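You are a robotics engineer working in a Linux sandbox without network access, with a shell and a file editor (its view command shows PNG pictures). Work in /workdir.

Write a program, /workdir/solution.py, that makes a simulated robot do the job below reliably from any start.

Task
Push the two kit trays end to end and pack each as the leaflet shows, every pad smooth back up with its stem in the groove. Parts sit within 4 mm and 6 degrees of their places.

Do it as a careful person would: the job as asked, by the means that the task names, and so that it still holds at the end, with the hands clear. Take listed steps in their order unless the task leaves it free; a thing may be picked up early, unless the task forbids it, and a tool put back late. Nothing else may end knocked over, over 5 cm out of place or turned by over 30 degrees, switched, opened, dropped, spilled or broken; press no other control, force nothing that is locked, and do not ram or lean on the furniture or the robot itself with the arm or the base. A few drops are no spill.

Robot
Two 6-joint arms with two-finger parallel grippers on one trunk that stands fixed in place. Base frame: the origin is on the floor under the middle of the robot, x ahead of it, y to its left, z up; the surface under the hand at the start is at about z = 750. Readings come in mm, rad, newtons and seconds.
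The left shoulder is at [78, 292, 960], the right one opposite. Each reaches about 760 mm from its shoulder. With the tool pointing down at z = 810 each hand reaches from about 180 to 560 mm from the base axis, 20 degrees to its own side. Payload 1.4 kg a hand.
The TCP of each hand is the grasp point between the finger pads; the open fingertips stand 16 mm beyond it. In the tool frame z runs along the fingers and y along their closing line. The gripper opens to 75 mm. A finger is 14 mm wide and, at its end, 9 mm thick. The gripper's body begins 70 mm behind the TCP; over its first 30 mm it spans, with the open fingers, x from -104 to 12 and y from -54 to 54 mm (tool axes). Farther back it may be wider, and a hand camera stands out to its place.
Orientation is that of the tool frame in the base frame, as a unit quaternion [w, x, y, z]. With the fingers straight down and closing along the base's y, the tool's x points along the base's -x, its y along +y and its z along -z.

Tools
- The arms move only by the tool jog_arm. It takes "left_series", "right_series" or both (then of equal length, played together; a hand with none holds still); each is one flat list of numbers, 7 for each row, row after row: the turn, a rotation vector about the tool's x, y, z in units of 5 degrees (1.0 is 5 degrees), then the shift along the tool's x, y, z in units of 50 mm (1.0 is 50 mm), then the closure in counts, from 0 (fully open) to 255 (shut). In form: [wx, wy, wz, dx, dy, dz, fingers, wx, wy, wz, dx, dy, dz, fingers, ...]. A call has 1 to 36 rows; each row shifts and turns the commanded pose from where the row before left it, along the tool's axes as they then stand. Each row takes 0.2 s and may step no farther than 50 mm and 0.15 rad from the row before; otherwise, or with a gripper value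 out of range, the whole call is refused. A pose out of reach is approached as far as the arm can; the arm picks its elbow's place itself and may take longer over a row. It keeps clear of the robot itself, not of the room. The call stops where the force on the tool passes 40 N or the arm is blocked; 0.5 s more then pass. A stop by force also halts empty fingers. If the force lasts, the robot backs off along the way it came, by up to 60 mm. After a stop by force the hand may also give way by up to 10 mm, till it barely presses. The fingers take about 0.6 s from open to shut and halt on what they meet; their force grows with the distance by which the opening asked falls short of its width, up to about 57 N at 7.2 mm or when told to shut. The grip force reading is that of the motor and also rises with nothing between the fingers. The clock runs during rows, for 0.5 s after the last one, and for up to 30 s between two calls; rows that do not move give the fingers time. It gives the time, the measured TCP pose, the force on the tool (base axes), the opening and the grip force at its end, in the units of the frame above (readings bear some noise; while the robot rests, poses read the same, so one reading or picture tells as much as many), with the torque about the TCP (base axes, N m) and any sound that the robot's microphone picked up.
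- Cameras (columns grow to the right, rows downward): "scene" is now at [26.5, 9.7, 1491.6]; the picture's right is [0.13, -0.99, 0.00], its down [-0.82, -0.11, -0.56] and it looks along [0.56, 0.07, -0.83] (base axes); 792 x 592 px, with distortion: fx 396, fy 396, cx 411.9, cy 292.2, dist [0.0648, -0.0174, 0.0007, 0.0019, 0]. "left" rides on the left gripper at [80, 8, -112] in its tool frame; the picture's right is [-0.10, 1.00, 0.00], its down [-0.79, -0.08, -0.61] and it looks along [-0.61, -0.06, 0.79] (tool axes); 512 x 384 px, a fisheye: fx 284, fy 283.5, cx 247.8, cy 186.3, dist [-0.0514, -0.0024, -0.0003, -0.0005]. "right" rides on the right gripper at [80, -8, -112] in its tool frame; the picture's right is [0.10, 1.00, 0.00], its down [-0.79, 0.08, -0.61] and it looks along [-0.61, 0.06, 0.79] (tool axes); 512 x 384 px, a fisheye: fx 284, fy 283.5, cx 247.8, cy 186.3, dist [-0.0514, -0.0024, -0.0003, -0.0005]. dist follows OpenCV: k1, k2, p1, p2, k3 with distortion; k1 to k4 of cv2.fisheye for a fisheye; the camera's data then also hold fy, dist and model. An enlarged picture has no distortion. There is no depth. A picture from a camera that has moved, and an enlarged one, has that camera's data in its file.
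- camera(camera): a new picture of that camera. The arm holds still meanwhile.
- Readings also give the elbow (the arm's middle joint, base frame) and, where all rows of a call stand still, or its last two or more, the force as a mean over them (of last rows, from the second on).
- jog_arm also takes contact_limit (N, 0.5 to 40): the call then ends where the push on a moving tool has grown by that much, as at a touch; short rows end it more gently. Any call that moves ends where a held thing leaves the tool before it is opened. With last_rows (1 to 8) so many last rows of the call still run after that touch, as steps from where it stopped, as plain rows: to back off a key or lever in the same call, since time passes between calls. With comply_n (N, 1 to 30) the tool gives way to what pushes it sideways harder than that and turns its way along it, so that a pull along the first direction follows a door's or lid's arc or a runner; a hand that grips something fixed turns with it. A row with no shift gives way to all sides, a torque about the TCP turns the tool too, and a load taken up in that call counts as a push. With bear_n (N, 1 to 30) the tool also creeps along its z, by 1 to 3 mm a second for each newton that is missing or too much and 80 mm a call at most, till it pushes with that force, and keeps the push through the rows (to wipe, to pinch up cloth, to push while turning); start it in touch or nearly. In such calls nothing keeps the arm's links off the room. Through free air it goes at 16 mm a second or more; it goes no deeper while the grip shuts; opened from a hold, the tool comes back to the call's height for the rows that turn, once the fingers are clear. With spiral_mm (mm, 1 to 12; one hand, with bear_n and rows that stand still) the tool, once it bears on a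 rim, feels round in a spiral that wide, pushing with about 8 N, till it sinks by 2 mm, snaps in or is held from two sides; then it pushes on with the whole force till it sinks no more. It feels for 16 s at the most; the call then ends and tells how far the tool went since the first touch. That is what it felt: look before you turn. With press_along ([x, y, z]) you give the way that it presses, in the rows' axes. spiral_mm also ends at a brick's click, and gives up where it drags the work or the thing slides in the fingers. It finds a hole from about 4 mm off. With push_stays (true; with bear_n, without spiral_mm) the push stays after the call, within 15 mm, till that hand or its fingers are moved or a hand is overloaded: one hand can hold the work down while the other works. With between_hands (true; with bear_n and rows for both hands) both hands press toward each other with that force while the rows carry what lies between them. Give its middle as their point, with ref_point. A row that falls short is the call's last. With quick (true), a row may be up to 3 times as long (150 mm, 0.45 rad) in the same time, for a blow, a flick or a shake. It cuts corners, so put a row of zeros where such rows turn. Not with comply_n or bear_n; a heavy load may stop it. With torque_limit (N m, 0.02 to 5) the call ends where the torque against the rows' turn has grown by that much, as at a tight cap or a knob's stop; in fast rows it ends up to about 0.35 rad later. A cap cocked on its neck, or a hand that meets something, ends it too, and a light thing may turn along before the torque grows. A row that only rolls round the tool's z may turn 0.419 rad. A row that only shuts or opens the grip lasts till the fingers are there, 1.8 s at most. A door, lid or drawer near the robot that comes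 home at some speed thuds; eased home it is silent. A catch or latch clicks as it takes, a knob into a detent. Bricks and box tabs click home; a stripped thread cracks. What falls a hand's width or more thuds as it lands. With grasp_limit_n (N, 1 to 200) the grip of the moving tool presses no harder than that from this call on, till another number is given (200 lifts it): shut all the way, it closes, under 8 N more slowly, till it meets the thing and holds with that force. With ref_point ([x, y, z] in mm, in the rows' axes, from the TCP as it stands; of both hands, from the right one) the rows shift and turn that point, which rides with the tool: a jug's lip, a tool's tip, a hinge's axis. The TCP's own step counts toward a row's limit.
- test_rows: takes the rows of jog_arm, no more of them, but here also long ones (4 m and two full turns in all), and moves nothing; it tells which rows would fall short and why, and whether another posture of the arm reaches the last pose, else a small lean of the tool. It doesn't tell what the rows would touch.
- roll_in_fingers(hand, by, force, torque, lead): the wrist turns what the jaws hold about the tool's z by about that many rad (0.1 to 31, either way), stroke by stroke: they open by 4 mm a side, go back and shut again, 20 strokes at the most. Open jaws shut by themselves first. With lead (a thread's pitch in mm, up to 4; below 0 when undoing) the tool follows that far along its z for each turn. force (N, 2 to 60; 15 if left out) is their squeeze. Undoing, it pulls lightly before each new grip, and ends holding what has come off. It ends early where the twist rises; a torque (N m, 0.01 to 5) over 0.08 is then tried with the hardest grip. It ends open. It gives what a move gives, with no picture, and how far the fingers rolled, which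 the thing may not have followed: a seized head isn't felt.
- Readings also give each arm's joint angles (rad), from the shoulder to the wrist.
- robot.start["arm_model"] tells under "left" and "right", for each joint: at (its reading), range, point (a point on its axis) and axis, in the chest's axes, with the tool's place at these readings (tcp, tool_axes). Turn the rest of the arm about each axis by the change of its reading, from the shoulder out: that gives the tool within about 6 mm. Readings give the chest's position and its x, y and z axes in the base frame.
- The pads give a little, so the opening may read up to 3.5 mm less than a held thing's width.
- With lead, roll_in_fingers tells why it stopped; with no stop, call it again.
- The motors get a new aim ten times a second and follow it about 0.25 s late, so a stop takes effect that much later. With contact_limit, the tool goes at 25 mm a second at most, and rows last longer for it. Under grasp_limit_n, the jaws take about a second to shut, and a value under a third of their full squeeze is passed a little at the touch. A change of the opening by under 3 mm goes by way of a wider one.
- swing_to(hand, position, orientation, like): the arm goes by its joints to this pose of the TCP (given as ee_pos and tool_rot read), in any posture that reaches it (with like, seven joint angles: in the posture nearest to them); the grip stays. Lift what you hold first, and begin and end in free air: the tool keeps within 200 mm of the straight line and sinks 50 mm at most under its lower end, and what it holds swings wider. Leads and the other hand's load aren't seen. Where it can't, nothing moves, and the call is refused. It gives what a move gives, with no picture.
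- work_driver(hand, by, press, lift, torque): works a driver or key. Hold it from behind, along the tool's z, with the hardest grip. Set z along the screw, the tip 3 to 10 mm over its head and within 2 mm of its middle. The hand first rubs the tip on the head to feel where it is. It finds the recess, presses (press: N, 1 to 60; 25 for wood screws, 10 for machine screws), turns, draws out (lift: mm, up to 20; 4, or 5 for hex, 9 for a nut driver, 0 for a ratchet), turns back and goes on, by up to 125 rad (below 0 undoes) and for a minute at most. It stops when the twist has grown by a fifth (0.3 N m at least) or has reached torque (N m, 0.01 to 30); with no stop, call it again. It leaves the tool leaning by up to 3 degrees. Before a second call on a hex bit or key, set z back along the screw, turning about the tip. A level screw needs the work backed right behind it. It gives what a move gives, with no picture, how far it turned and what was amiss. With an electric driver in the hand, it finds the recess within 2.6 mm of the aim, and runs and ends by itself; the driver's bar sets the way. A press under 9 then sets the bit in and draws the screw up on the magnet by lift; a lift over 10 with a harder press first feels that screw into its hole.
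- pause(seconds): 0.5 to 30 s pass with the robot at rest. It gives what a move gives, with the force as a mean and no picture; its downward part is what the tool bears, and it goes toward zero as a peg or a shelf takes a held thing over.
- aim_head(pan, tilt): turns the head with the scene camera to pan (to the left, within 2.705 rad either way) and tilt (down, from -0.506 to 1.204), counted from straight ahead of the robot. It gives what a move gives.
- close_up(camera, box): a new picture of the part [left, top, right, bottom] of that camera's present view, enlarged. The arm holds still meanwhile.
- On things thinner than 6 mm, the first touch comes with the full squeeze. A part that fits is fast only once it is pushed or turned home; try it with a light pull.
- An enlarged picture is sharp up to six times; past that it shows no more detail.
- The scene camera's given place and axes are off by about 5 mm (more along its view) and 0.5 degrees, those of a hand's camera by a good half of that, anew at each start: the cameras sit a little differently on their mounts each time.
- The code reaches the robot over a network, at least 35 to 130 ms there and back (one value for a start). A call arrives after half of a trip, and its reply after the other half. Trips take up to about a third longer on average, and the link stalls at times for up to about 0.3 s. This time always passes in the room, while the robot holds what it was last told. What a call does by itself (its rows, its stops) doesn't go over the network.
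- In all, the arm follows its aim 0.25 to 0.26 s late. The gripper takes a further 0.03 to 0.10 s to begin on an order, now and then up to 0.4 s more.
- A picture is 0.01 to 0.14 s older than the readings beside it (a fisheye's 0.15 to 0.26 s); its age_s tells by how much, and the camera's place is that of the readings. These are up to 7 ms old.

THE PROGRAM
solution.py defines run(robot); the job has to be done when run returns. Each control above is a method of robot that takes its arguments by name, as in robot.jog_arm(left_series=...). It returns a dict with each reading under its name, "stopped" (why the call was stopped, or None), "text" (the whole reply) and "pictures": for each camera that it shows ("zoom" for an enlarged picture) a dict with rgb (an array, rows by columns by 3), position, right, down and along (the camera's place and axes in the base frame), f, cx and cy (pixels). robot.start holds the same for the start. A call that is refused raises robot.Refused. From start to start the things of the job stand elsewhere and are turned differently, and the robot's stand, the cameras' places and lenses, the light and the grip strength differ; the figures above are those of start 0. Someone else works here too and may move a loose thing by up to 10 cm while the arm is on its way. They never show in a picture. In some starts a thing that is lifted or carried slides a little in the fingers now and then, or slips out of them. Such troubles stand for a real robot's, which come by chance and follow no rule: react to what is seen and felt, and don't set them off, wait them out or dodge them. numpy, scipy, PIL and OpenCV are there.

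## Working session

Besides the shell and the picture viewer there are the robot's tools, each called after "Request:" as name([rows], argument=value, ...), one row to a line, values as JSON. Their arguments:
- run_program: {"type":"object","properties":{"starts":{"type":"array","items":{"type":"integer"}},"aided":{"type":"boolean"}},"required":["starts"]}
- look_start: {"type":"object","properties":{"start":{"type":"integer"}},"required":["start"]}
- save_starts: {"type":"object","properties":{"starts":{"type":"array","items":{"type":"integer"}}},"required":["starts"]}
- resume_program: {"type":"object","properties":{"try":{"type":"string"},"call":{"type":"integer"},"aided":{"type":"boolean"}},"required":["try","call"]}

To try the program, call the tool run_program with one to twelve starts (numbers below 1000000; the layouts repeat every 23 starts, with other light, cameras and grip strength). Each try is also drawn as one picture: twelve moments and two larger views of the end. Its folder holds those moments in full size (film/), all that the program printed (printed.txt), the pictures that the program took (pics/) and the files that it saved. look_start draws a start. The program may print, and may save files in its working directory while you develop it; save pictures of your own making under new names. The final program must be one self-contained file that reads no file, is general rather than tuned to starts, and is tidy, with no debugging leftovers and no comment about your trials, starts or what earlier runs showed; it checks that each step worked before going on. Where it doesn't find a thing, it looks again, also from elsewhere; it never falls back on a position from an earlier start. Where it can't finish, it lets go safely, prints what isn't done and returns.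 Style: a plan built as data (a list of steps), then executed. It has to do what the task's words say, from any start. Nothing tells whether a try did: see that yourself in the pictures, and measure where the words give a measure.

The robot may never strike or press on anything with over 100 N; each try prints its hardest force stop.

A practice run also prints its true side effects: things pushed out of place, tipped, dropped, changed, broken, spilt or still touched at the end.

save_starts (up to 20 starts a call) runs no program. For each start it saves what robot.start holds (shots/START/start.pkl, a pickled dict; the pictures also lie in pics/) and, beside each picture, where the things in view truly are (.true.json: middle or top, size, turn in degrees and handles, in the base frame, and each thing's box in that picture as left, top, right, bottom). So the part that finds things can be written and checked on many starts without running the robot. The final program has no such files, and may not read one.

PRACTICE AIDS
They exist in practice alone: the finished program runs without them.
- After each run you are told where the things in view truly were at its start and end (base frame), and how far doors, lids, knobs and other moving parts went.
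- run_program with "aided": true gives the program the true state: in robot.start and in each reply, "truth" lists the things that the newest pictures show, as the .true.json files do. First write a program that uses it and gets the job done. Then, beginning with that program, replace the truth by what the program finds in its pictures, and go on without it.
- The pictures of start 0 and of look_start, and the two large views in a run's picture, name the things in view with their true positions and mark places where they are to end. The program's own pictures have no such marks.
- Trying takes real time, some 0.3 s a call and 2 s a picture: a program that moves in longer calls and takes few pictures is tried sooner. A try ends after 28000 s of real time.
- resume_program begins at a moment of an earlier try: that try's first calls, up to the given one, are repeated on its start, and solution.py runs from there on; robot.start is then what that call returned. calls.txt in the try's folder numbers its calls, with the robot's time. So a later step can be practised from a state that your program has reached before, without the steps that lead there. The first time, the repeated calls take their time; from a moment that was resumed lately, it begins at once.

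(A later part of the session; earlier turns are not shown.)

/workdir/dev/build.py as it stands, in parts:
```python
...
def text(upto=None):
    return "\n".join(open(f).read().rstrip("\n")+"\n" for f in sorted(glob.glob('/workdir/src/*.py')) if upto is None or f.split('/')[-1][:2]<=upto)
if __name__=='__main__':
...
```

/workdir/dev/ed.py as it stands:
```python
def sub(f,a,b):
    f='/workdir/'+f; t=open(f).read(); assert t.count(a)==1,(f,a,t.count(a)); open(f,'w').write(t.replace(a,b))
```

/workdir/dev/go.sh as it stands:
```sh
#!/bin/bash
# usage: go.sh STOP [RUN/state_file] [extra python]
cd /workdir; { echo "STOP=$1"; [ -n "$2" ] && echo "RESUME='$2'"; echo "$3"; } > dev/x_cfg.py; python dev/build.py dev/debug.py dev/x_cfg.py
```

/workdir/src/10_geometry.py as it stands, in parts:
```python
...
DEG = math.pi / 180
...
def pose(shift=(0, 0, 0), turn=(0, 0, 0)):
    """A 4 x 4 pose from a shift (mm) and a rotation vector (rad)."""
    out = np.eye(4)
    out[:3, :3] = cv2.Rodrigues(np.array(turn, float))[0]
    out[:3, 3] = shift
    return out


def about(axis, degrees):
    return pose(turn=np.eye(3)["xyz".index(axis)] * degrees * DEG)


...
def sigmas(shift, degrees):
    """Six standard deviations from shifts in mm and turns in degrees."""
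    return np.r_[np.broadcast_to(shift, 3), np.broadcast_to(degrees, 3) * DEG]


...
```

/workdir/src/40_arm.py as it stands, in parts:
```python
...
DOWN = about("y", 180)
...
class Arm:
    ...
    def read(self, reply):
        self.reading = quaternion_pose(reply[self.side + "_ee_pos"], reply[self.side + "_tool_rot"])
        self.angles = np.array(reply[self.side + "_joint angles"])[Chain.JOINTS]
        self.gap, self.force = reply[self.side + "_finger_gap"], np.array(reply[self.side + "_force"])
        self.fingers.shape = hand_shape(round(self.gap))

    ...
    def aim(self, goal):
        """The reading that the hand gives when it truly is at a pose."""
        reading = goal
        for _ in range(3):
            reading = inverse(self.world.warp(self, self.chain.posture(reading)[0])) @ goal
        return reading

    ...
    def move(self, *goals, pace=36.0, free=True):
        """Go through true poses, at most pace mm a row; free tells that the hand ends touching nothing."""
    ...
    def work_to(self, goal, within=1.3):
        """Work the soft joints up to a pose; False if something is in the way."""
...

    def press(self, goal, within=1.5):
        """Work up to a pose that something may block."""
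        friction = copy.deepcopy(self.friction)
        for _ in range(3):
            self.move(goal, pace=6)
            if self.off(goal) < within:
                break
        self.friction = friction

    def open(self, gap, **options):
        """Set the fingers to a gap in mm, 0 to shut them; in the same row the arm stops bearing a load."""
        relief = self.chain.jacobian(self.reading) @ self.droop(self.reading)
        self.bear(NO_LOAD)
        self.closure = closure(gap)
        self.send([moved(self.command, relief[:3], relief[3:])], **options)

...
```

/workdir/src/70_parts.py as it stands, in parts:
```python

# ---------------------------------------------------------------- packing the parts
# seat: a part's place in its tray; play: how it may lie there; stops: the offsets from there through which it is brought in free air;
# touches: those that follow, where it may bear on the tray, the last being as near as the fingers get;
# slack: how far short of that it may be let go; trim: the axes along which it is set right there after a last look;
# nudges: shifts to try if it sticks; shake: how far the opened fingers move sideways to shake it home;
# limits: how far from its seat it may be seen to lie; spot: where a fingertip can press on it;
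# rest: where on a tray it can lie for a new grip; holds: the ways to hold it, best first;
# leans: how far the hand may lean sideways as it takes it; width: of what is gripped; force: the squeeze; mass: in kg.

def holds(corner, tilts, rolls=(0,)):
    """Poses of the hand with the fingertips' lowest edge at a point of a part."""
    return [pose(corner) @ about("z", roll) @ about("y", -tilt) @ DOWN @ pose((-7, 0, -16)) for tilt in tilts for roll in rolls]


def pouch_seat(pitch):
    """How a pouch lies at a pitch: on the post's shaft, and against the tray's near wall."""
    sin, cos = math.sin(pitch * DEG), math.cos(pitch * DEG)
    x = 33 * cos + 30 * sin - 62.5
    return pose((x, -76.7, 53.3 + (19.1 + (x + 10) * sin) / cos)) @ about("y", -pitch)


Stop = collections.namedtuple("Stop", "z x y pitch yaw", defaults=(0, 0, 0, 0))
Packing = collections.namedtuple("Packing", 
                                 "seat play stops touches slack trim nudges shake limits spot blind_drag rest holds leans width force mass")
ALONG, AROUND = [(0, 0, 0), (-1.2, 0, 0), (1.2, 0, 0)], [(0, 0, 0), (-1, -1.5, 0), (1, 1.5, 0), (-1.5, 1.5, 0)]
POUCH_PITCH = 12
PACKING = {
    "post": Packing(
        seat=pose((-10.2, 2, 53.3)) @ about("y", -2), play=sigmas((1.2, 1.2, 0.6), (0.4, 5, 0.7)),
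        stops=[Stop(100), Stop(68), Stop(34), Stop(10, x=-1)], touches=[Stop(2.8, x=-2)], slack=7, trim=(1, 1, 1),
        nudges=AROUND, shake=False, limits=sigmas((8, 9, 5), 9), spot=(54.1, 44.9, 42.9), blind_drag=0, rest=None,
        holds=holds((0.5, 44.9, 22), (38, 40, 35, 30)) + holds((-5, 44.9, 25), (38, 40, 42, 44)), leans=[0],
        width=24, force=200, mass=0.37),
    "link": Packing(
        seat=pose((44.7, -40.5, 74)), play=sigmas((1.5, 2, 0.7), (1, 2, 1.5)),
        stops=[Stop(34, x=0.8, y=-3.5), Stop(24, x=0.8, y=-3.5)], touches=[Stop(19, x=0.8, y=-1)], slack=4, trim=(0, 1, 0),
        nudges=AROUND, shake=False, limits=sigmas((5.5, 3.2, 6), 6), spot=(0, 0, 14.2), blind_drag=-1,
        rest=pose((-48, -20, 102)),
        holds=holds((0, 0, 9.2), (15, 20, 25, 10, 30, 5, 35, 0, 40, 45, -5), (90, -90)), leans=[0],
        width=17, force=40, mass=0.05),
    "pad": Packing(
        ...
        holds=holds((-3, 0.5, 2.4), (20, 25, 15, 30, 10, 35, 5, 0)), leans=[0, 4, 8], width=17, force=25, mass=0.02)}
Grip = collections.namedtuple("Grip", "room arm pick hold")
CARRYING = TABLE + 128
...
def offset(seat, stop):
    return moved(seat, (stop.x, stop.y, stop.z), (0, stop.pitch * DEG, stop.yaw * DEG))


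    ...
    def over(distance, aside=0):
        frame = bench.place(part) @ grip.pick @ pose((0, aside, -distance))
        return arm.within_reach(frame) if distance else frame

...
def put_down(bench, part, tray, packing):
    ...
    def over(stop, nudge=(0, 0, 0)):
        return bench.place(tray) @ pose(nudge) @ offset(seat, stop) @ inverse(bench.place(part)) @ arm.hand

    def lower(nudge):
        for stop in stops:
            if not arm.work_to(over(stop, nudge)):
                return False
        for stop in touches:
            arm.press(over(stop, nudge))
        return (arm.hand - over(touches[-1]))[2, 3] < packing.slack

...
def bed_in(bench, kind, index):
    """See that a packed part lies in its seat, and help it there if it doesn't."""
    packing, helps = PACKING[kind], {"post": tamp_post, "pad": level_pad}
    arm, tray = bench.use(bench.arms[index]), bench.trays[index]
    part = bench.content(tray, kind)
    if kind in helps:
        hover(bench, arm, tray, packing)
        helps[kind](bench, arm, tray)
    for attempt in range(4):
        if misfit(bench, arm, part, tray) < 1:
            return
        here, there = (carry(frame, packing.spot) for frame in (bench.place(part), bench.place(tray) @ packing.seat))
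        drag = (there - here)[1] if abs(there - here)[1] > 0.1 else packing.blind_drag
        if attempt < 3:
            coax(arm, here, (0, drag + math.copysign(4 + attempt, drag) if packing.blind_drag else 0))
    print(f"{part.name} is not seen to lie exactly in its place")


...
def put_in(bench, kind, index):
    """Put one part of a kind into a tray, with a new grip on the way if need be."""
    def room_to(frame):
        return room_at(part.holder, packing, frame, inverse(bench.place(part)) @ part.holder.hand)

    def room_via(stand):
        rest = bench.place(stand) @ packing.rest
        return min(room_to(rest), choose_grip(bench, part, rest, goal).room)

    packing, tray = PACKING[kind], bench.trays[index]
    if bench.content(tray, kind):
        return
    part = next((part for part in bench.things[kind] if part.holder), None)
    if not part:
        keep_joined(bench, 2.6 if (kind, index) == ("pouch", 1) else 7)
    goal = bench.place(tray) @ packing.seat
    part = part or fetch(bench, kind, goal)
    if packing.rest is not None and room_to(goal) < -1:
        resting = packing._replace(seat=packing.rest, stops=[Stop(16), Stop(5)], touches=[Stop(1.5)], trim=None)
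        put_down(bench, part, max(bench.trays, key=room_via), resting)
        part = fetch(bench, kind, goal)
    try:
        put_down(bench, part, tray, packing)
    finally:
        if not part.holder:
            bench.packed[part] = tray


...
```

```bash
cd /workdir/dev; python - <<'EOF'
from ed import sub
P='src/70_parts.py'
s=open('/workdir/'+P).read(); i=s.index('Grip = collections.namedtuple')
head='''
# ---------------------------------------------------------------- packing the parts

Stop = collections.namedtuple("Stop", "z x y pitch", defaults=(0, 0, 0))


class Packing(typing.NamedTuple):
    """How one kind of part is gripped, brought into its tray and checked there."""

    seat: np.ndarray            # its pose in the tray
    play: np.ndarray            # how it may lie there
    holds: list                 # the ways to hold it, best first
    width: float                # of what is gripped, in mm
    force: float                # the squeeze, in N
    mass: float                 # in kg
    stops: list                 # offsets from the seat through which it is brought in free air
    touches: list               # those that follow, where it may bear on the tray
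    slack: float                # how far above the last of them it may be let go
    nudges: list                # shifts to try in turn while it sticks
    leans: tuple = (0,)         # how far the hand may lean sideways as it takes it
    rest: np.ndarray = None     # where on a tray it can lie for a new grip
    narrow: bool = False        # whether its way in is so narrow that it takes a close aim and no pushing
    trim: tuple = None          # the axes along which it is set right after a last look
    shake: bool = False         # whether the opened fingers shake it home
    limits: np.ndarray = None   # how far from its seat it may be seen to lie
    spot: tuple = None          # where a fingertip can press on it
    drag: float = 0             # the way along y in which it is dragged if it isn't seen; 0 if never dragged


def holds(corner, tilts, rolls=(0,)):
    """Poses of the hand with the fingertips' lowest edge at a point of a part."""
    return [pose(corner) @ about("z", roll) @ about("y", -tilt) @ DOWN @ pose((-7, 0, -16))
            for tilt in tilts for roll in rolls]


def pouch_seat(pitch):
    """How a pouch lies at a pitch: on the post's shaft, and against the tray's near wall."""
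    sin, cos = math.sin(pitch * DEG), math.cos(pitch * DEG)
    x = 33 * cos + 30 * sin - 62.5
    return pose((x, -76.7, 53.3 + (19.1 + (x + 10) * sin) / cos)) @ about("y", -pitch)


ALONG = [(x, 0, 0) for x in (0, -1.2, 1.2, -2.4, 2.4)]
AROUND = [(0, 0, 0), (-1, -1.5, 0), (1, 1.5, 0), (-1.5, 1.5, 0)]
POUCH_PITCH = 12
PACKING = {
    "post": Packing(
        seat=pose((-10.2, 2, 53.3)) @ about("y", -2), play=sigmas((1.2, 1.2, 0.6), (0.4, 5, 0.7)),
        holds=holds((0.5, 44.9, 22), (38, 40, 35, 30)) + holds((-5, 44.9, 25), (38, 40, 42, 44)),
        width=24, force=200, mass=0.37,
        stops=[Stop(100), Stop(68), Stop(34), Stop(10, x=-1)], touches=[Stop(2.8, x=-2)], slack=7, nudges=AROUND,
        trim=(1, 1, 1), limits=sigmas((8, 9, 5), 9), spot=(54.1, 44.9, 42.9)),
    "link": Packing(
        seat=pose((44.7, -40.5, 74)), play=sigmas((1.5, 2, 0.7), (1, 2, 1.5)),
        holds=holds((0, 0, 9.2), (15, 20, 25, 10, 30, 5, 35, 0, 40, 45, -5), (90, -90)),
        width=17, force=40, mass=0.05,
        stops=[Stop(z, x=-0.7, y=-2) for z in (37, 31)], touches=[Stop(17, x=-0.7, y=-0.3)], slack=5.5, nudges=ALONG,
        rest=pose((-48, -20, 102)), narrow=True, trim=(0, 1, 0),
        limits=sigmas((5.5, 2.7, 6), 6), spot=(0, 0, 14.2), drag=-1),
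    "pad": Packing(
        seat=pose((14, -27.8, 95)), play=sigmas((2, 2, 0.7), (1, 1, 2)),
        holds=(holds((-62.5, 0, 2.5), (30, 35, 40, 45, 50)) + holds((-65, 0, 2.5), (24, 18))
               + holds((-66.5, 0, 2.5), (12, 6))),
        width=8.4, force=200, mass=0.08,
        stops=[Stop(z, x=-2.5, y=-1.1, pitch=6.5) for z in (22, 8)],
        touches=[Stop(3.7, x=-2.5, y=-1.1, pitch=6.5), Stop(3.7, x=2, y=-0.3, pitch=6.5),
                 Stop(1.7, x=1.5, y=-0.3, pitch=3.2)],
        slack=5.5, nudges=ALONG[:3], shake=True, limits=sigmas((7, 5, 4), 6), spot=(0, 0, 8)),
    "pouch": Packing(
        seat=pouch_seat(POUCH_PITCH), play=sigmas(2.5, 4),
        holds=holds((24, 0, 24.5), (0, 5, -5, 10, 15, 20)), width=6, force=40, mass=0.01,
        stops=[Stop(z, x=-1.7, pitch=9) for z in (38, 26, 16)],
        touches=[Stop(7.3, x=-1.2, pitch=2), Stop(5.3, x=-3.7, pitch=2)], slack=5,
        nudges=[(0, 0, 0), (-4.5, -0.7, 0), (-9, 0, 0), (2.5, -1.5, 0), (0, 1.5, 0)],
        leans=(0, 3, 6, 9, 12, 15, 18)),
    "cable": Packing(
        seat=pose((13, 88, 71)) @ about("y", 10.5), play=sigmas((2.5, 3.5, 1), (3, 1.5, 4)),
        holds=holds((-3, 0.5, 2.4), (20, 25, 15, 30, 10, 35, 5, 0)), width=17, force=25, mass=0.02,
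        stops=[Stop(47, x=1), Stop(34, x=1)], touches=[Stop(30.5, x=1)], slack=5, nudges=AROUND,
        leans=(0, 4, 8), rest=pose((14, -27.8, 103)), trim=(0, 1, 0),
        limits=sigmas((8, 3, 7), (10, 6, 3.7)), spot=(-24, 2.5, 15), drag=6)}
'''
open('/workdir/'+P,'w').write(head+s[i:])
sub(P,'(0, stop.pitch * DEG, stop.yaw * DEG)','(0, stop.pitch * DEG, 0)')
sub(P,'''        for stop in stops:
            if not arm.work_to(over(stop, nudge)):
                return False
        for stop in touches:
            arm.press(over(stop, nudge))
''','''        for stop in stops:
            if not arm.work_to(over(stop, nudge), 0.8 if packing.narrow and stop is stops[-1] else 1.3):
                return False
        for stop in touches:
            arm.press(over(stop, nudge), tries=1 if packing.narrow else 3)
''')
sub(P,'''> 0.1 else packing.blind_drag''','''> 0.1 else packing.drag''')
sub(P,'''if packing.blind_drag else 0))''','''if packing.drag else 0))''')
sub(P,'''        resting = packing._replace(seat=packing.rest, stops=[Stop(16), Stop(5)], touches=[Stop(1.5)], trim=None)
''','''        resting = packing._replace(seat=packing.rest, stops=[Stop(16), Stop(5)], touches=[Stop(1.5)],
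                                   narrow=False, trim=None)
''')
sub('src/40_arm.py','''    def press(self, goal, within=1.5):''','''    def press(self, goal, within=1.5, tries=3):''')
sub('src/40_arm.py','''        for _ in range(3):
            self.move(goal, pace=6)''','''        for _ in range(tries):
            self.move(goal, pace=6)''')
EOF
cat ../src/10_geometry.py; cat build.py
```

```text
import collections
import copy
import functools
import itertools
import math

import cv2
import numpy as np
from scipy.spatial import ConvexHull

DEG = math.pi / 180
TABLE = 750.0


# ---------------------------------------------------------------- poses

def pose(shift=(0, 0, 0), turn=(0, 0, 0)):
    """A 4 x 4 pose from a shift (mm) and a rotation vector (rad)."""
    out = np.eye(4)
    out[:3, :3] = cv2.Rodrigues(np.array(turn, float))[0]
    out[:3, 3] = shift
    return out


def about(axis, degrees):
    return pose(turn=np.eye(3)["xyz".index(axis)] * degrees * DEG)


def inverse(frame):
    out = np.eye(4)
    out[:3, :3] = frame[:3, :3].T
    out[:3, 3] = -frame[:3, :3].T @ frame[:3, 3]
    return out


def from_six(six):
    return pose(six[:3], six[3:])


def to_six(frame):
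    """The shift and the rotation vector of a pose."""
    turn = frame[:3, :3]
    sine = np.array([turn[2, 1] - turn[1, 2], turn[0, 2] - turn[2, 0], turn[1, 0] - turn[0, 1]]) / 2
    size, cosine = np.linalg.norm(sine), (np.trace(turn) - 1) / 2
    if size < 1e-4:
        return np.r_[frame[:3, 3], sine if cosine > 0 else cv2.Rodrigues(turn)[0].ravel()]
    return np.r_[frame[:3, 3], sine * math.atan2(size, cosine) / size]


def difference(goal, now):
    """The shift and the turn, in base axes, that lead from one pose to another."""
    return np.r_[goal[:3, 3] - now[:3, 3], to_six(goal @ inverse(now))[3:]]


def moved(frame, shift=(0, 0, 0), turn=(0, 0, 0)):
    """A pose shifted along the base axes and turned about its own origin."""
    out = pose(turn=turn) @ frame
    out[:3, 3] = frame[:3, 3] + shift
    return out


def carry(frame, points):
    return np.asarray(points, float) @ frame[:3, :3].T + frame[:3, 3]


def flat(x, y, z, degrees):
    return pose((x, y, z), (0, 0, degrees * DEG))


def heading(frame):
    """Where a pose's x axis points, in degrees."""
    return math.degrees(math.atan2(frame[1, 0] - frame[0, 1], frame[0, 0] + frame[1, 1]))


def wrapped(degrees):
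    return (degrees + 180) % 360 - 180


def frame_of(axes, position):
    """A pose from three measured axes (rows) and a position."""
    left, _, right = np.linalg.svd(np.array(axes, float).T)
    out = pose(position)
    out[:3, :3] = left @ right
    return out


def quaternion_pose(position, quaternion):
    w, vector = quaternion[0], np.array(quaternion[1:], float)
    size = np.linalg.norm(vector) + 1e-12
    return pose(position, vector / size * 2 * math.atan2(size, w))


def sigmas(shift, degrees):
    """Six standard deviations from shifts in mm and turns in degrees."""
    return np.r_[np.broadcast_to(shift, 3), np.broadcast_to(degrees, 3) * DEG]


# ---------------------------------------------------------------- kinematics

Load = collections.namedtuple("Load", "mass centre")
NO_LOAD = Load(0.0, (0, 0, 0))


class Chain:
    """The six joints of one arm."""

    JOINTS = [0, 1, 3, 4, 5, 6]

    def __init__(self, start, side):
        model = start["arm_model"][side]
        chest = frame_of(start["chest axes"], start["chest position"])
        self.rest = np.array(model["at"])[self.JOINTS]
        self.range = np.array(model["range"])[self.JOINTS]
        self.points = carry(chest, np.array(model["point"])[self.JOINTS])
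        self.axes = np.array(model["axis"])[self.JOINTS] @ chest[:3, :3].T
        self.axes /= np.linalg.norm(self.axes, axis=1, keepdims=True)
        self.tool = chest @ frame_of(model["tool_axes"], model["tcp"])
        self.twists = np.zeros((6, 4, 4))
        self.twists[:, :3, :3] = np.cross(np.eye(3), self.axes[:, None])
        self.twists[:, :3, 3] = np.cross(self.points, self.axes)

    def links(self, angles):
        """The tool's pose, and a point on and the direction of each joint's axis."""
        turn = (angles - self.rest)[:, None, None]
        steps = np.eye(4) + np.sin(turn) * self.twists + (1 - np.cos(turn)) * (self.twists @ self.twists)
        frames = np.array(list(itertools.accumulate(steps, np.matmul)))
        points, axes = (np.einsum("nij,nj->ni", frames[:, :3, :3], each) for each in (self.points, self.axes))
        return frames[-1] @ self.tool, points + frames[:, :3, 3], axes

    def forward(self, angles):
        return self.links(angles)[0]

    def jacobian(self, goal):
        """How the tool shifts and turns with each joint, at a pose."""
        tool, points, axes = self.links(self.posture(goal)[0])
        return np.vstack([np.cross(axes, tool[:3, 3] - points).T, axes.T])

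    def weight(self, angles, load, own=True):
        """The rough torque of gravity (N m) on each joint from a load, and from the arm's own mass."""
        tool, points, axes = self.links(angles)
        masses = [(load.mass, carry(tool, load.centre), 6)]
        if own:
            masses += [(0.9, (points[1] + points[2]) / 2, 2), (0.9, (points[2] + points[3]) / 2, 3),
                       (0.4, points[3], 3), (0.4, points[4], 4), (0.9, carry(tool, (-35, 0, -100)), 6)]
        torque = np.zeros(6)
        for mass, centre, joints in masses:
            lever = centre - points[:joints]
            torque[:joints] += mass * 9.81e-3 * (lever[:, 0] * axes[:joints, 1] - lever[:, 1] * axes[:joints, 0])
        return torque

    def posture(self, goal):
        """Joint angles with the elbow up for a pose, and the reach (mm) that is left to spare."""
        wrist, pointing = carry(goal, (-44, 0, -166)) - self.points[0], goal[:3, 2]
        swing = math.atan2(wrist[1], wrist[0])
        outward, sideways = carry(about("z", -swing / DEG), pointing)[:2]
        pitch = math.atan2(outward, -pointing[2])
        reach = math.hypot(wrist[0], wrist[1]) - 20 - 74 * math.sin(pitch)
        rise = wrist[2] - 41 + 74 * math.cos(pitch)
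        span = math.hypot(reach, rise)
        bend = math.acos(np.clip((264 ** 2 + 252.2 ** 2 - span ** 2) / (2 * 264 * 252.2), -1, 1))
        upper = math.atan2(reach, rise) - math.asin(252.2 * math.sin(bend) / min(span, 516.2))
        lower = upper + math.pi - bend
        mirror = np.sign(self.axes[0, 2])
        angles = np.array([mirror * swing, upper, math.pi + 0.24 - bend, math.pi - 0.24 - pitch - lower,
                           math.pi / 2 - mirror * math.asin(sideways), 0.0])
        tool, _, axes = self.links(angles)
        angles[5] = heading(inverse(tool) @ goal) * DEG * np.sign(axes[5] @ tool[:3, 2])
        to_stops = np.minimum(angles - self.range[:, 0], self.range[:, 1] - angles).min()
        return angles, min(516 - span, 200 * to_stops)

    def from_body(self, goal):
        """How far (mm) the hand's camera stays from the robot's trunk and from its own shoulder."""
        x, y, z = camera = carry(goal, (80, 0, -112))
        return min(max(x - 192, z - 873, abs(y) - 450), math.hypot(*(camera - self.points[0])[:2]) - 80)

    def within_reach(self, goal):
        """A pose, kept off the joints' stops and the body and drawn in as far as is needed."""
        for _ in range(60):
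            angles, spare = self.posture(goal)
            allowed = np.clip(angles, *(self.range + (0.04, -0.04)).T)
            outward = (goal[:3, 3] - self.points[0]) * (1, 1, 0)
            outward /= np.linalg.norm(outward)
            if spare < 5 and np.abs(allowed - angles).max() > 0.005:
                goal = moved(goal, turn=difference(self.forward(allowed), self.forward(angles))[3:])
            elif spare < 5:
                goal = moved(goal, -6 * outward)
            elif self.from_body(goal) < 5:
                goal = moved(goal, 5 * outward + (0, 0, 3))
            else:
                break
        return goal
import glob,sys
def text(upto=None):
    return "\n".join(open(f).read().rstrip("\n")+"\n" for f in sorted(glob.glob('/workdir/src/*.py')) if upto is None or f.split('/')[-1][:2]<=upto)
if __name__=='__main__':
    t=text()
    for extra in sys.argv[1:]: t+="\n\n"+open(extra).read()
    compile(t,'solution.py','exec'); open('/workdir/solution.py','w').write(t); print(len(t.splitlines()),'lines')
```

```bash
cd /workdir; sed -i 's/^import math$/import math\nimport typing/' src/10_geometry.py; cd dev; python mock.py 0 11 | cut -c1-300; cd ..; dev/go.sh 99 "" "RETRY=True"; grep -n "blind_drag\|check_row" solution.py | head
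```

```text
0 calls 283 rows 2461 p p p p p p p post:l17/38 post:l6/40 link:r7/27 link:r37/12 pad:l32/30 pad:l15/30 pouch:r16/20 pouch:r15/20 skip skip cable:r17/15 cable:l17/35 cable:r6/20 skip skip skip skip skip skip
11 calls 282 rows 2325 p p p p p p p post:l27/38 post:r17/38 link:r13/12 link:r25/12 pad:l21/12 pad:l17/45 pouch:r16/20 pouch:r14/15 skip skip cable:r24/20 cable:l29/20 cable:r66/20 skip skip skip skip skip skip
2162 lines
```

Request:
run_program(starts=[63,64,65,66,67,68,69,70,71,72,73,80], aided=true)

```text
start 63: the program ran to its end; ended at 1092 s after 854 calls; force stops 0; side effects: none; picture: runs/081_start63/film.png
truly, at the start (base frame, mm): kit post middle [618.0, 150.0, 804.0], turned 0.0 degrees; kit link arm middle [388.0, -355.0, 764.0], turned -88.0 degrees; kit charging pad middle [436.0, 418.0, 788.0], turned -96.0 degrees; kit screw pouch middle [593.0, -355.0, 771.0], turned -90.0 degrees; kit cable bundle middle [486.0, -355.0, 764.0], turned -92.0 degrees; kit tray middle [426.0, -117.0, 801.0], turned -85.0 degrees; kit post middle [618.0, -95.0, 804.0], turned 0.0 degrees; kit link arm middle [436.0, -355.0, 764.0], turned -91.0 degrees; kit charging pad middle [580.0, 397.0, 788.0], turned -101.0 degrees; kit screw pouch middle [643.0, -355.0, 771.0], turned -90.0 degrees; kit cable bundle middle [553.0, -365.0, 764.0], turned -97.0 degrees; kit tray middle [438.0, 180.0, 801.0], turned -90.0 degrees; small parts board middle [508.0, -355.0, 759.0], turned -90.0 degrees; pad rest middle [508.0, 408.0, 767.0], turned -99.0 degrees; post rest middle [608.0, 25.0, 775.0], turned -90.0 degrees
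truly, at the end (base frame, mm): kit post middle [440.0, 151.0, 805.0], turned -2.0 degrees; kit link arm middle [487.0, -129.0, 832.0], turned -88.0 degrees; kit charging pad middle [446.0, 122.0, 849.0], turned -90.0 degrees; kit screw pouch middle [415.0, -163.0, 835.0], turned 1.0 degrees; kit cable bundle middle [459.0, 237.0, 828.0], turned 0.0 degrees; kit tray middle [442.0, -86.0, 801.0], turned -90.0 degrees; kit post middle [442.0, -82.0, 805.0], turned 0.0 degrees; kit link arm middle [486.0, 109.0, 832.0], turned -90.0 degrees; kit charging pad middle [446.0, -116.0, 849.0], turned -89.0 degrees; kit screw pouch middle [415.0, 71.0, 836.0], turned 1.0 degrees; kit cable bundle middle [458.0, 2.0, 828.0], turned -1.0 degrees; kit tray middle [442.0, 149.0, 801.0], turned -90.0 degrees; pad rest middle [508.0, 408.0, 767.0], turned -99.0 degrees; small parts board middle [506.0, -355.0, 759.0], turned -90.0 degrees
== end call 854 t 1092 real 1979

start 64: the program ran to its end; ended at 1182 s after 983 calls; force stops 0; side effects: none; picture: runs/081_start64/film.png
truly, at the start (base frame, mm): kit post middle [618.0, 200.0, 804.0], turned 0.0 degrees; kit link arm middle [376.0, -300.0, 764.0], turned -91.0 degrees; kit charging pad middle [418.0, 419.0, 788.0], turned -87.0 degrees; kit screw pouch middle [581.0, -310.0, 771.0], turned -93.0 degrees; kit cable bundle middle [474.0, -305.0, 764.0], turned -95.0 degrees; kit tray middle [438.0, -61.0, 801.0], turned 73.0 degrees; kit post middle [618.0, -45.0, 804.0], turned 0.0 degrees; kit link arm middle [424.0, -302.0, 764.0], turned -94.0 degrees; kit charging pad middle [563.0, 419.0, 788.0], turned -92.0 degrees; kit screw pouch middle [631.0, -313.0, 771.0], turned -93.0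 degrees; kit cable bundle middle [530.0, -308.0, 764.0], turned -92.0 degrees; kit tray middle [438.0, 230.0, 801.0], turned -90.0 degrees; small parts board middle [496.0, -306.0, 759.0], turned -93.0 degrees; pad rest middle [491.0, 419.0, 767.0], turned -90.0 degrees; post rest middle [608.0, 75.0, 775.0], turned -90.0 degrees
truly, at the end (base frame, mm): kit post middle [433.0, 155.0, 805.0], turned -1.0 degrees; kit link arm middle [482.0, -126.0, 832.0], turned -90.0 degrees; kit charging pad middle [440.0, 126.0, 849.0], turned -90.0 degrees; kit screw pouch middle [409.0, 76.0, 837.0], turned 5.0 degrees; kit cable bundle middle [454.0, 239.0, 827.0], turned 0.0 degrees; kit tray middle [438.0, -84.0, 801.0], turned -90.0 degrees; kit post middle [438.0, -80.0, 805.0], turned 0.0 degrees; kit link arm middle [480.0, 110.0, 832.0], turned -90.0 degrees; kit charging pad middle [443.0, -112.0, 849.0], turned -90.0 degrees; kit screw pouch middle [411.0, -160.0, 835.0], turned 1.0 degrees; kit cable bundle middle [456.0, 5.0, 827.0], turned 0.0 degrees; kit tray middle [437.0, 152.0, 801.0], turned -90.0 degrees; pad rest middle [491.0, 419.0, 767.0], turned -90.0 degrees
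== end call 983 t 1182 real 2139

start 65: the program ran to its end; ended at 1059 s after 846 calls; force stops 0; side effects: none; picture: runs/081_start65/film.png
truly, at the start (base frame, mm): kit post middle [618.0, 149.0, 804.0], turned 0.0 degrees; kit link arm middle [379.0, -382.0, 764.0], turned -89.0 degrees; kit charging pad middle [422.0, 414.0, 788.0], turned -78.0 degrees; kit screw pouch middle [584.0, -386.0, 771.0], turned -91.0 degrees; kit cable bundle middle [477.0, -384.0, 764.0], turned -93.0 degrees; kit tray middle [465.0, -85.0, 801.0], turned -87.0 degrees; kit post middle [618.0, -96.0, 804.0], turned 0.0 degrees; kit link arm middle [427.0, -383.0, 764.0], turned -92.0 degrees; kit charging pad middle [565.0, 437.0, 788.0], turned -83.0 degrees; kit screw pouch middle [634.0, -386.0, 771.0], turned -91.0 degrees; kit cable bundle middle [533.0, -385.0, 764.0], turned -90.0 degrees; kit tray middle [438.0, 180.0, 801.0], turned -90.0 degrees; pad rest middle [494.0, 426.0, 767.0], turned -81.0 degrees; small parts board middle [499.0, -384.0, 759.0], turned -91.0 degrees; post rest middle [608.0, 25.0, 775.0], turned -90.0 degrees
truly, at the end (base frame, mm): kit post middle [427.0, 144.0, 805.0], turned 0.0 degrees; kit link arm middle [475.0, -135.0, 832.0], turned -90.0 degrees; kit charging pad middle [435.0, 117.0, 849.0], turned -89.0 degrees; kit screw pouch middle [405.0, 63.0, 837.0], turned 1.0 degrees; kit cable bundle middle [447.0, 231.0, 827.0], turned 0.0 degrees; kit tray middle [432.0, -93.0, 801.0], turned -90.0 degrees; kit post middle [430.0, -88.0, 805.0], turned -1.0 degrees; kit link arm middle [475.0, 102.0, 832.0], turned -90.0 degrees; kit charging pad middle [436.0, -121.0, 849.0], turned -90.0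 degrees; kit screw pouch middle [405.0, -170.0, 836.0], turned 0.0 degrees; kit cable bundle middle [449.0, -2.0, 827.0], turned 1.0 degrees; kit tray middle [431.0, 143.0, 801.0], turned -89.0 degrees; pad rest middle [494.0, 426.0, 767.0], turned -81.0 degrees; small parts board middle [498.0, -384.0, 759.0], turned -91.0 degrees
== end call 846 t 1059 real 1880

start 66: the program ran to its end; ended at 966 s after 787 calls; force stops 0; side effects: none; picture: runs/081_start66/film.png
truly, at the start (base frame, mm): kit post middle [568.0, 99.0, 804.0], turned 0.0 degrees; kit link arm middle [326.0, -421.0, 764.0], turned -91.0 degrees; kit charging pad middle [394.0, 340.0, 788.0], turned -84.0 degrees; kit screw pouch middle [531.0, -433.0, 771.0], turned -93.0 degrees; kit cable bundle middle [424.0, -427.0, 764.0], turned -95.0 degrees; kit tray middle [404.0, -149.0, 801.0], turned -99.0 degrees; kit post middle [568.0, -146.0, 804.0], turned 0.0 degrees; kit link arm middle [374.0, -424.0, 764.0], turned -94.0 degrees; kit charging pad middle [539.0, 348.0, 788.0], turned -89.0 degrees; kit screw pouch middle [581.0, -435.0, 771.0], turned -93.0 degrees; kit cable bundle middle [480.0, -430.0, 764.0], turned -92.0 degrees; kit tray middle [388.0, 130.0, 801.0], turned -90.0 degrees; pad rest middle [467.0, 344.0, 767.0], turned -87.0 degrees; post rest middle [558.0, -25.0, 775.0], turned -90.0 degrees; small parts board middle [446.0, -428.0, 759.0], turned -93.0 degrees; leaflet middle [721.0, -17.0, 1017.0], turned -90.0 degrees
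truly, at the end (base frame, mm): kit post middle [391.0, 133.0, 805.0], turned -3.0 degrees; kit link arm middle [434.0, -147.0, 832.0], turned -91.0 degrees; kit charging pad middle [397.0, 103.0, 849.0], turned -92.0 degrees; kit screw pouch middle [365.0, 56.0, 836.0], turned -2.0 degrees; kit cable bundle middle [415.0, 220.0, 827.0], turned -2.0 degrees; kit tray middle [391.0, -106.0, 801.0], turned -91.0 degrees; kit post middle [387.0, -101.0, 805.0], turned -1.0 degrees; kit link arm middle [437.0, 89.0, 832.0], turned -92.0 degrees; kit charging pad middle [394.0, -134.0, 849.0], turned -90.0 degrees; kit screw pouch middle [362.0, -181.0, 836.0], turned -1.0 degrees; kit cable bundle middle [409.0, -20.0, 832.0], turned 11.0 degrees; kit tray middle [394.0, 131.0, 801.0], turned -92.0 degrees; small parts board middle [446.0, -428.0, 759.0], turned -93.0 degrees; pad rest middle [467.0, 344.0, 767.0], turned -87.0 degrees
== end call 787 t 966 real 1796

start 67: the program ran to its end; ended at 952 s after 737 calls; force stops 0; side effects: none; picture: runs/081_start67/film.png
truly, at the start (base frame, mm): kit post middle [618.0, 149.0, 804.0], turned 0.0 degrees; kit link arm middle [380.0, -344.0, 764.0], turned -98.0 degrees; kit charging pad middle [430.0, 418.0, 788.0], turned -74.0 degrees; kit screw pouch middle [582.0, -379.0, 771.0], turned -100.0 degrees; kit cable bundle middle [476.0, -361.0, 764.0], turned -102.0 degrees; kit tray middle [464.0, -89.0, 801.0], turned -86.0 degrees; kit post middle [618.0, -96.0, 804.0], turned 0.0 degrees; kit link arm middle [427.0, -352.0, 764.0], turned -101.0 degrees; kit charging pad middle [571.0, 452.0, 788.0], turned -79.0 degrees; kit screw pouch middle [631.0, -387.0, 771.0], turned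 -100.0 degrees; kit cable bundle middle [531.0, -371.0, 764.0], turned -99.0 degrees; kit tray middle [413.0, 194.0, 801.0], turned 81.0 degrees; small parts board middle [498.0, -365.0, 759.0], turned -100.0 degrees; post rest middle [608.0, 25.0, 775.0], turned -90.0 degrees; pad rest middle [501.0, 435.0, 767.0], turned -77.0 degrees
truly, at the end (base frame, mm): kit post middle [420.0, 152.0, 805.0], turned 1.0 degrees; kit link arm middle [468.0, 107.0, 832.0], turned -89.0 degrees; kit charging pad middle [429.0, 124.0, 849.0], turned -89.0 degrees; kit screw pouch middle [398.0, 71.0, 836.0], turned 1.0 degrees; kit cable bundle middle [439.0, 238.0, 827.0], turned 2.0 degrees; kit tray middle [428.0, -86.0, 801.0], turned -88.0 degrees; kit post middle [425.0, -84.0, 805.0], turned 1.0 degrees; kit link arm middle [473.0, -128.0, 832.0], turned -88.0 degrees; kit charging pad middle [434.0, -112.0, 849.0], turned -88.0 degrees; kit screw pouch middle [403.0, -167.0, 836.0], turned 2.0 degrees; kit cable bundle middle [442.0, 2.0, 827.0], turned 2.0 degrees; kit tray middle [424.0, 149.0, 801.0], turned -89.0 degrees; pad rest middle [501.0, 435.0, 767.0], turned -77.0 degrees; small parts board middle [498.0, -365.0, 759.0], turned -100.0 degrees
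== end call 737 t 951 real 1718

start 68: the program ran to its end; ended at 1040 s after 807 calls; force stops 0; side effects: none; picture: runs/081_start68/film.png
truly, at the start (base frame, mm): kit post middle [618.0, 49.0, 804.0], turned 0.0 degrees; kit link arm middle [369.0, -471.0, 764.0], turned -87.0 degrees; kit charging pad middle [428.0, 301.0, 788.0], turned -90.0 degrees; kit screw pouch middle [574.0, -469.0, 771.0], turned -89.0 degrees; kit cable bundle middle [467.0, -470.0, 764.0], turned -91.0 degrees; kit tray middle [453.0, -230.0, 801.0], turned -80.0 degrees; kit post middle [618.0, -196.0, 804.0], turned 0.0 degrees; kit link arm middle [417.0, -470.0, 764.0], turned -90.0 degrees; kit charging pad middle [573.0, 295.0, 788.0], turned -95.0 degrees; kit screw pouch middle [624.0, -469.0, 771.0], turned -89.0 degrees; kit cable bundle middle [543.0, -493.0, 764.0], turned -90.0 degrees; kit tray middle [438.0, 80.0, 801.0], turned -90.0 degrees; small parts board middle [489.0, -470.0, 759.0], turned -89.0 degrees; pad rest middle [501.0, 298.0, 767.0], turned -93.0 degrees
truly, at the end (base frame, mm): kit post middle [439.0, 108.0, 805.0], turned 0.0 degrees; kit link arm middle [487.0, -168.0, 832.0], turned -90.0 degrees; kit charging pad middle [446.0, 79.0, 849.0], turned -89.0 degrees; kit screw pouch middle [415.0, 29.0, 836.0], turned 1.0 degrees; kit cable bundle middle [458.0, 194.0, 827.0], turned 1.0 degrees; kit tray middle [442.0, -129.0, 801.0], turned -90.0 degrees; kit post middle [439.0, -125.0, 805.0], turned -1.0 degrees; kit link arm middle [486.0, 66.0, 832.0], turned -90.0 degrees; kit charging pad middle [446.0, -158.0, 849.0], turned -91.0 degrees; kit screw pouch middle [414.0, -206.0, 836.0], turned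 -1.0 degrees; kit cable bundle middle [460.0, -40.0, 827.0], turned 0.0 degrees; kit tray middle [441.0, 107.0, 801.0], turned -90.0 degrees; small parts board middle [489.0, -470.0, 759.0], turned -89.0 degrees
== end call 807 t 1039 real 1872

start 69: the program ran to its end; ended at 1173 s after 933 calls; force stops 0; side effects: none; picture: runs/081_start69/film.png
truly, at the start (base frame, mm): kit post middle [618.0, 199.0, 804.0], turned 0.0 degrees; kit link arm middle [371.0, -351.0, 764.0], turned -83.0 degrees; kit charging pad middle [406.0, 475.0, 788.0], turned -90.0 degrees; kit screw pouch middle [575.0, -334.0, 771.0], turned -85.0 degrees; kit cable bundle middle [469.0, -343.0, 764.0], turned -87.0 degrees; kit tray middle [437.0, -79.0, 801.0], turned -82.0 degrees; kit post middle [618.0, -46.0, 804.0], turned 0.0 degrees; kit link arm middle [419.0, -347.0, 764.0], turned -86.0 degrees; kit charging pad middle [551.0, 469.0, 788.0], turned -95.0 degrees; kit screw pouch middle [625.0, -330.0, 771.0], turned -85.0 degrees; kit cable bundle middle [525.0, -338.0, 764.0], turned -84.0 degrees; kit tray middle [408.0, 230.0, 801.0], turned -94.0 degrees; small parts board middle [491.0, -341.0, 759.0], turned -85.0 degrees; pad rest middle [479.0, 472.0, 767.0], turned -93.0 degrees; post rest middle [608.0, 75.0, 775.0], turned -90.0 degrees
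truly, at the end (base frame, mm): kit post middle [427.0, 150.0, 805.0], turned -1.0 degrees; kit link arm middle [470.0, -128.0, 832.0], turned -90.0 degrees; kit charging pad middle [431.0, 120.0, 849.0], turned -90.0 degrees; kit screw pouch middle [400.0, 72.0, 836.0], turned -2.0 degrees; kit cable bundle middle [445.0, 238.0, 828.0], turned 0.0 degrees; kit tray middle [427.0, -87.0, 801.0], turned -91.0 degrees; kit post middle [426.0, -83.0, 805.0], turned 0.0 degrees; kit link arm middle [471.0, 108.0, 832.0], turned -91.0 degrees; kit charging pad middle [431.0, -116.0, 850.0], turned -90.0 degrees; kit screw pouch middle [399.0, -163.0, 836.0], turned 0.0 degrees; kit cable bundle middle [445.0, 2.0, 827.0], turned -1.0 degrees; kit tray middle [428.0, 149.0, 801.0], turned -91.0 degrees; pad rest middle [479.0, 472.0, 767.0], turned -93.0 degrees; small parts board middle [490.0, -341.0, 759.0], turned -85.0 degrees
== end call 933 t 1172 real 2132

start 70: the program ran to its end; ended at 964 s after 825 calls; force stops 0; side effects: none; picture: runs/081_start70/film.png
truly, at the start (base frame, mm): kit post middle [568.0, 99.0, 804.0], turned 0.0 degrees; kit link arm middle [321.0, -417.0, 764.0], turned -90.0 degrees; kit charging pad middle [402.0, 349.0, 788.0], turned -90.0 degrees; kit screw pouch middle [526.0, -425.0, 771.0], turned -92.0 degrees; kit cable bundle middle [419.0, -421.0, 764.0], turned -94.0 degrees; kit tray middle [401.0, -201.0, 801.0], turned -80.0 degrees; kit post middle [568.0, -146.0, 804.0], turned 0.0 degrees; kit link arm middle [369.0, -419.0, 764.0], turned -93.0 degrees; kit charging pad middle [547.0, 343.0, 788.0], turned -95.0 degrees; kit screw pouch middle [576.0, -427.0, 771.0], turned -92.0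 degrees; kit cable bundle middle [475.0, -423.0, 764.0], turned -91.0 degrees; kit tray middle [388.0, 130.0, 801.0], turned -90.0 degrees; pad rest middle [475.0, 346.0, 767.0], turned -93.0 degrees; small parts board middle [441.0, -422.0, 759.0], turned -92.0 degrees; post rest middle [558.0, -25.0, 775.0], turned -90.0 degrees; leaflet middle [715.0, -20.0, 1017.0], turned -90.0 degrees
truly, at the end (base frame, mm): kit post middle [383.0, 133.0, 805.0], turned -1.0 degrees; kit link arm middle [430.0, -148.0, 832.0], turned -90.0 degrees; kit charging pad middle [390.0, 104.0, 849.0], turned -90.0 degrees; kit screw pouch middle [360.0, 53.0, 836.0], turned 0.0 degrees; kit cable bundle middle [404.0, 219.0, 827.0], turned 0.0 degrees; kit tray middle [387.0, -106.0, 801.0], turned -90.0 degrees; kit post middle [383.0, -102.0, 805.0], turned 0.0 degrees; kit link arm middle [430.0, 90.0, 832.0], turned -90.0 degrees; kit charging pad middle [391.0, -132.0, 849.0], turned -91.0 degrees; kit screw pouch middle [359.0, -182.0, 836.0], turned -1.0 degrees; kit cable bundle middle [402.0, -18.0, 827.0], turned 2.0 degrees; kit tray middle [387.0, 131.0, 801.0], turned -90.0 degrees; small parts board middle [441.0, -422.0, 759.0], turned -92.0 degrees; pad rest middle [475.0, 346.0, 767.0], turned -93.0 degrees
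== end call 825 t 963 real 1840

start 71: the program ran to its end; ended at 927 s after 732 calls; force stops 0; side effects: none; picture: runs/081_start71/film.png
truly, at the start (base frame, mm): kit post middle [568.0, 0.0, 804.0], turned 0.0 degrees; kit link arm middle [319.0, -545.0, 764.0], turned -87.0 degrees; kit charging pad middle [375.0, 267.0, 788.0], turned -65.0 degrees; kit screw pouch middle [524.0, -542.0, 771.0], turned -89.0 degrees; kit cable bundle middle [417.0, -544.0, 764.0], turned -91.0 degrees; kit tray middle [385.0, -310.0, 801.0], turned -79.0 degrees; kit post middle [568.0, -245.0, 804.0], turned 0.0 degrees; kit link arm middle [367.0, -544.0, 764.0], turned -90.0 degrees; kit charging pad middle [509.0, 322.0, 788.0], turned -70.0 degrees; kit screw pouch middle [574.0, -542.0, 771.0], turned -89.0 degrees; kit cable bundle middle [473.0, -543.0, 764.0], turned -88.0 degrees; kit tray middle [387.0, 4.0, 801.0], turned -86.0 degrees; post rest middle [558.0, -125.0, 775.0], turned -90.0 degrees; pad rest middle [442.0, 295.0, 767.0], turned -68.0 degrees; leaflet middle [715.0, -120.0, 1017.0], turned -90.0 degrees
truly, at the end (base frame, mm): kit post middle [379.0, 83.0, 805.0], turned -3.0 degrees; kit link arm middle [414.0, -199.0, 832.0], turned -92.0 degrees; kit charging pad middle [386.0, 55.0, 849.0], turned -92.0 degrees; kit screw pouch middle [352.0, 3.0, 836.0], turned -1.0 degrees; kit cable bundle middle [403.0, 166.0, 827.0], turned -1.0 degrees; kit tray middle [372.0, -154.0, 801.0], turned -92.0 degrees; kit post middle [369.0, -152.0, 805.0], turned -2.0 degrees; kit link arm middle [426.0, 38.0, 832.0], turned -92.0 degrees; kit charging pad middle [375.0, -181.0, 849.0], turned -91.0 degrees;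 kit screw pouch middle [342.0, -233.0, 836.0], turned -1.0 degrees; kit cable bundle middle [392.0, -66.0, 827.0], turned -2.0 degrees; kit tray middle [382.0, 81.0, 801.0], turned -92.0 degrees; small parts board middle [439.0, -544.0, 759.0], turned -89.0 degrees; pad rest middle [442.0, 295.0, 767.0], turned -68.0 degrees
== end call 732 t 926 real 1691

start 72: the program ran to its end; ended at 1194 s after 993 calls; force stops 0; side effects: none; picture: runs/081_start72/film.png
truly, at the start (base frame, mm): kit post middle [618.0, 50.0, 804.0], turned 0.0 degrees; kit link arm middle [389.0, -448.0, 764.0], turned -79.0 degrees; kit charging pad middle [432.0, 312.0, 788.0], turned -83.0 degrees; kit screw pouch middle [591.0, -417.0, 771.0], turned -81.0 degrees; kit cable bundle middle [486.0, -434.0, 764.0], turned -83.0 degrees; kit tray middle [462.0, -165.0, 801.0], turned -86.0 degrees; kit post middle [618.0, -195.0, 804.0], turned 0.0 degrees; kit link arm middle [436.0, -441.0, 764.0], turned -82.0 degrees; kit charging pad middle [576.0, 322.0, 788.0], turned -88.0 degrees; kit screw pouch middle [641.0, -410.0, 771.0], turned -81.0 degrees; kit cable bundle middle [541.0, -425.0, 764.0], turned -80.0 degrees; kit tray middle [423.0, 99.0, 801.0], turned 88.0 degrees; small parts board middle [507.0, -430.0, 759.0], turned -81.0 degrees; pad rest middle [504.0, 317.0, 767.0], turned -86.0 degrees
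truly, at the end (base frame, mm): kit post middle [423.0, 118.0, 805.0], turned 1.0 degrees; kit link arm middle [472.0, -158.0, 832.0], turned -89.0 degrees; kit charging pad middle [429.0, 87.0, 849.0], turned -88.0 degrees; kit screw pouch middle [399.0, 36.0, 836.0], turned 4.0 degrees; kit cable bundle middle [444.0, -30.0, 827.0], turned 1.0 degrees; kit tray middle [428.0, -119.0, 801.0], turned -89.0 degrees; kit post middle [426.0, -114.0, 805.0], turned 0.0 degrees; kit link arm middle [469.0, 77.0, 832.0], turned -89.0 degrees; kit charging pad middle [432.0, -147.0, 849.0], turned -88.0 degrees; kit screw pouch middle [402.0, -195.0, 836.0], turned 0.0 degrees; kit cable bundle middle [440.0, 206.0, 827.0], turned 1.0 degrees; kit tray middle [425.0, 117.0, 801.0], turned -89.0 degrees; small parts board middle [508.0, -430.0, 759.0], turned -81.0 degrees
== end call 993 t 1193 real 2236

start 73: the program ran to its end; ended at 1066 s after 832 calls; force stops 0; side effects: none; picture: runs/081_start73/film.png
truly, at the start (base frame, mm): kit post middle [618.0, 149.0, 804.0], turned 0.0 degrees; kit link arm middle [371.0, -383.0, 764.0], turned -89.0 degrees; kit charging pad middle [419.0, 352.0, 788.0], turned -79.0 degrees; kit screw pouch middle [576.0, -387.0, 771.0], turned -91.0 degrees; kit cable bundle middle [469.0, -385.0, 764.0], turned -93.0 degrees; kit tray middle [433.0, -137.0, 801.0], turned -77.0 degrees; kit post middle [618.0, -96.0, 804.0], turned 0.0 degrees; kit link arm middle [420.0, -383.0, 764.0], turned -92.0 degrees; kit charging pad middle [562.0, 374.0, 788.0], turned -84.0 degrees; kit screw pouch middle [626.0, -387.0, 771.0], turned -91.0 degrees; kit cable bundle middle [525.0, -386.0, 764.0],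 turned -90.0 degrees; kit tray middle [449.0, 147.0, 801.0], turned 83.0 degrees; small parts board middle [491.0, -385.0, 759.0], turned -91.0 degrees; pad rest middle [491.0, 363.0, 767.0], turned -82.0 degrees; post rest middle [608.0, 25.0, 775.0], turned -90.0 degrees
truly, at the end (base frame, mm): kit post middle [435.0, 148.0, 805.0], turned 0.0 degrees; kit link arm middle [481.0, -131.0, 832.0], turned -90.0 degrees; kit charging pad middle [439.0, 118.0, 849.0], turned -91.0 degrees; kit screw pouch middle [408.0, 68.0, 836.0], turned 0.0 degrees; kit cable bundle middle [450.0, -7.0, 832.0], turned 4.0 degrees; kit tray middle [436.0, -91.0, 801.0], turned -90.0 degrees; kit post middle [432.0, -87.0, 805.0], turned 0.0 degrees; kit link arm middle [481.0, 106.0, 832.0], turned -90.0 degrees; kit charging pad middle [441.0, -119.0, 849.0], turned -90.0 degrees; kit screw pouch middle [409.0, -168.0, 836.0], turned 0.0 degrees; kit cable bundle middle [452.0, 233.0, 828.0], turned 2.0 degrees; kit tray middle [435.0, 146.0, 801.0], turned -90.0 degrees; small parts board middle [491.0, -385.0, 759.0], turned -91.0 degrees; pad rest middle [491.0, 363.0, 767.0], turned -82.0 degrees
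== end call 832 t 1066 real 1970

start 80: the program ran to its end; ended at 614 s after 475 calls; force stops 0; side effects: none; picture: runs/081_start80/film.png
truly, at the start (base frame, mm): kit post middle [568.0, -1.0, 804.0], turned 0.0 degrees; kit link arm middle [328.0, -499.0, 764.0], turned -97.0 degrees; kit charging pad middle [363.0, 253.0, 788.0], turned -88.0 degrees; kit screw pouch middle [531.0, -532.0, 771.0], turned -99.0 degrees; kit cable bundle middle [425.0, -515.0, 764.0], turned -101.0 degrees; kit tray middle [393.0, -259.0, 801.0], turned -91.0 degrees; kit post middle [568.0, -246.0, 804.0], turned 0.0 degrees; kit link arm middle [376.0, -506.0, 764.0], turned -100.0 degrees; kit charging pad middle [508.0, 252.0, 788.0], turned -93.0 degrees; kit screw pouch middle [580.0, -540.0, 771.0], turned -99.0 degrees; kit cable bundle middle [480.0, -524.0, 764.0], turned -98.0 degrees; kit tray middle [388.0, 30.0, 801.0], turned -90.0 degrees; pad rest middle [436.0, 253.0, 767.0], turned -91.0 degrees; post rest middle [558.0, -125.0, 775.0], turned -90.0 degrees; small parts board middle [447.0, -518.0, 759.0], turned -99.0 degrees; leaflet middle [715.0, -120.0, 1017.0], turned -90.0 degrees
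truly, at the end (base frame, mm): kit post middle [377.0, 78.0, 805.0], turned -5.0 degrees; kit link arm middle [401.0, -205.0, 832.0], turned -94.0 degrees; kit charging pad middle [383.0, 46.0, 849.0], turned -94.0 degrees; kit screw pouch middle [531.0, -532.0, 771.0], turned -99.0 degrees; kit cable bundle middle [425.0, -515.0, 764.0], turned -101.0 degrees; kit tray middle [360.0, -161.0, 801.0], turned -94.0 degrees; kit post middle [357.0, -155.0, 805.0], turned -5.0 degrees; kit link arm middle [420.0, 30.0, 832.0], turned -94.0 degrees; kit charging pad middle [362.0, -190.0, 849.0], turned -95.0 degrees; kit screw pouch middle [580.0, -540.0, 771.0], turned -99.0 degrees; kit cable bundle middle [480.0, -524.0, 764.0], turned -98.0 degrees; kit tray middle [379.0, 74.0, 801.0], turned -94.0 degrees; small parts board middle [447.0, -518.0, 759.0], turned -99.0 degrees
VISION wrong pouch 1 209 -9
FAILED pack a pouch into the left tray
== end call 475 t 614 real 1127
```

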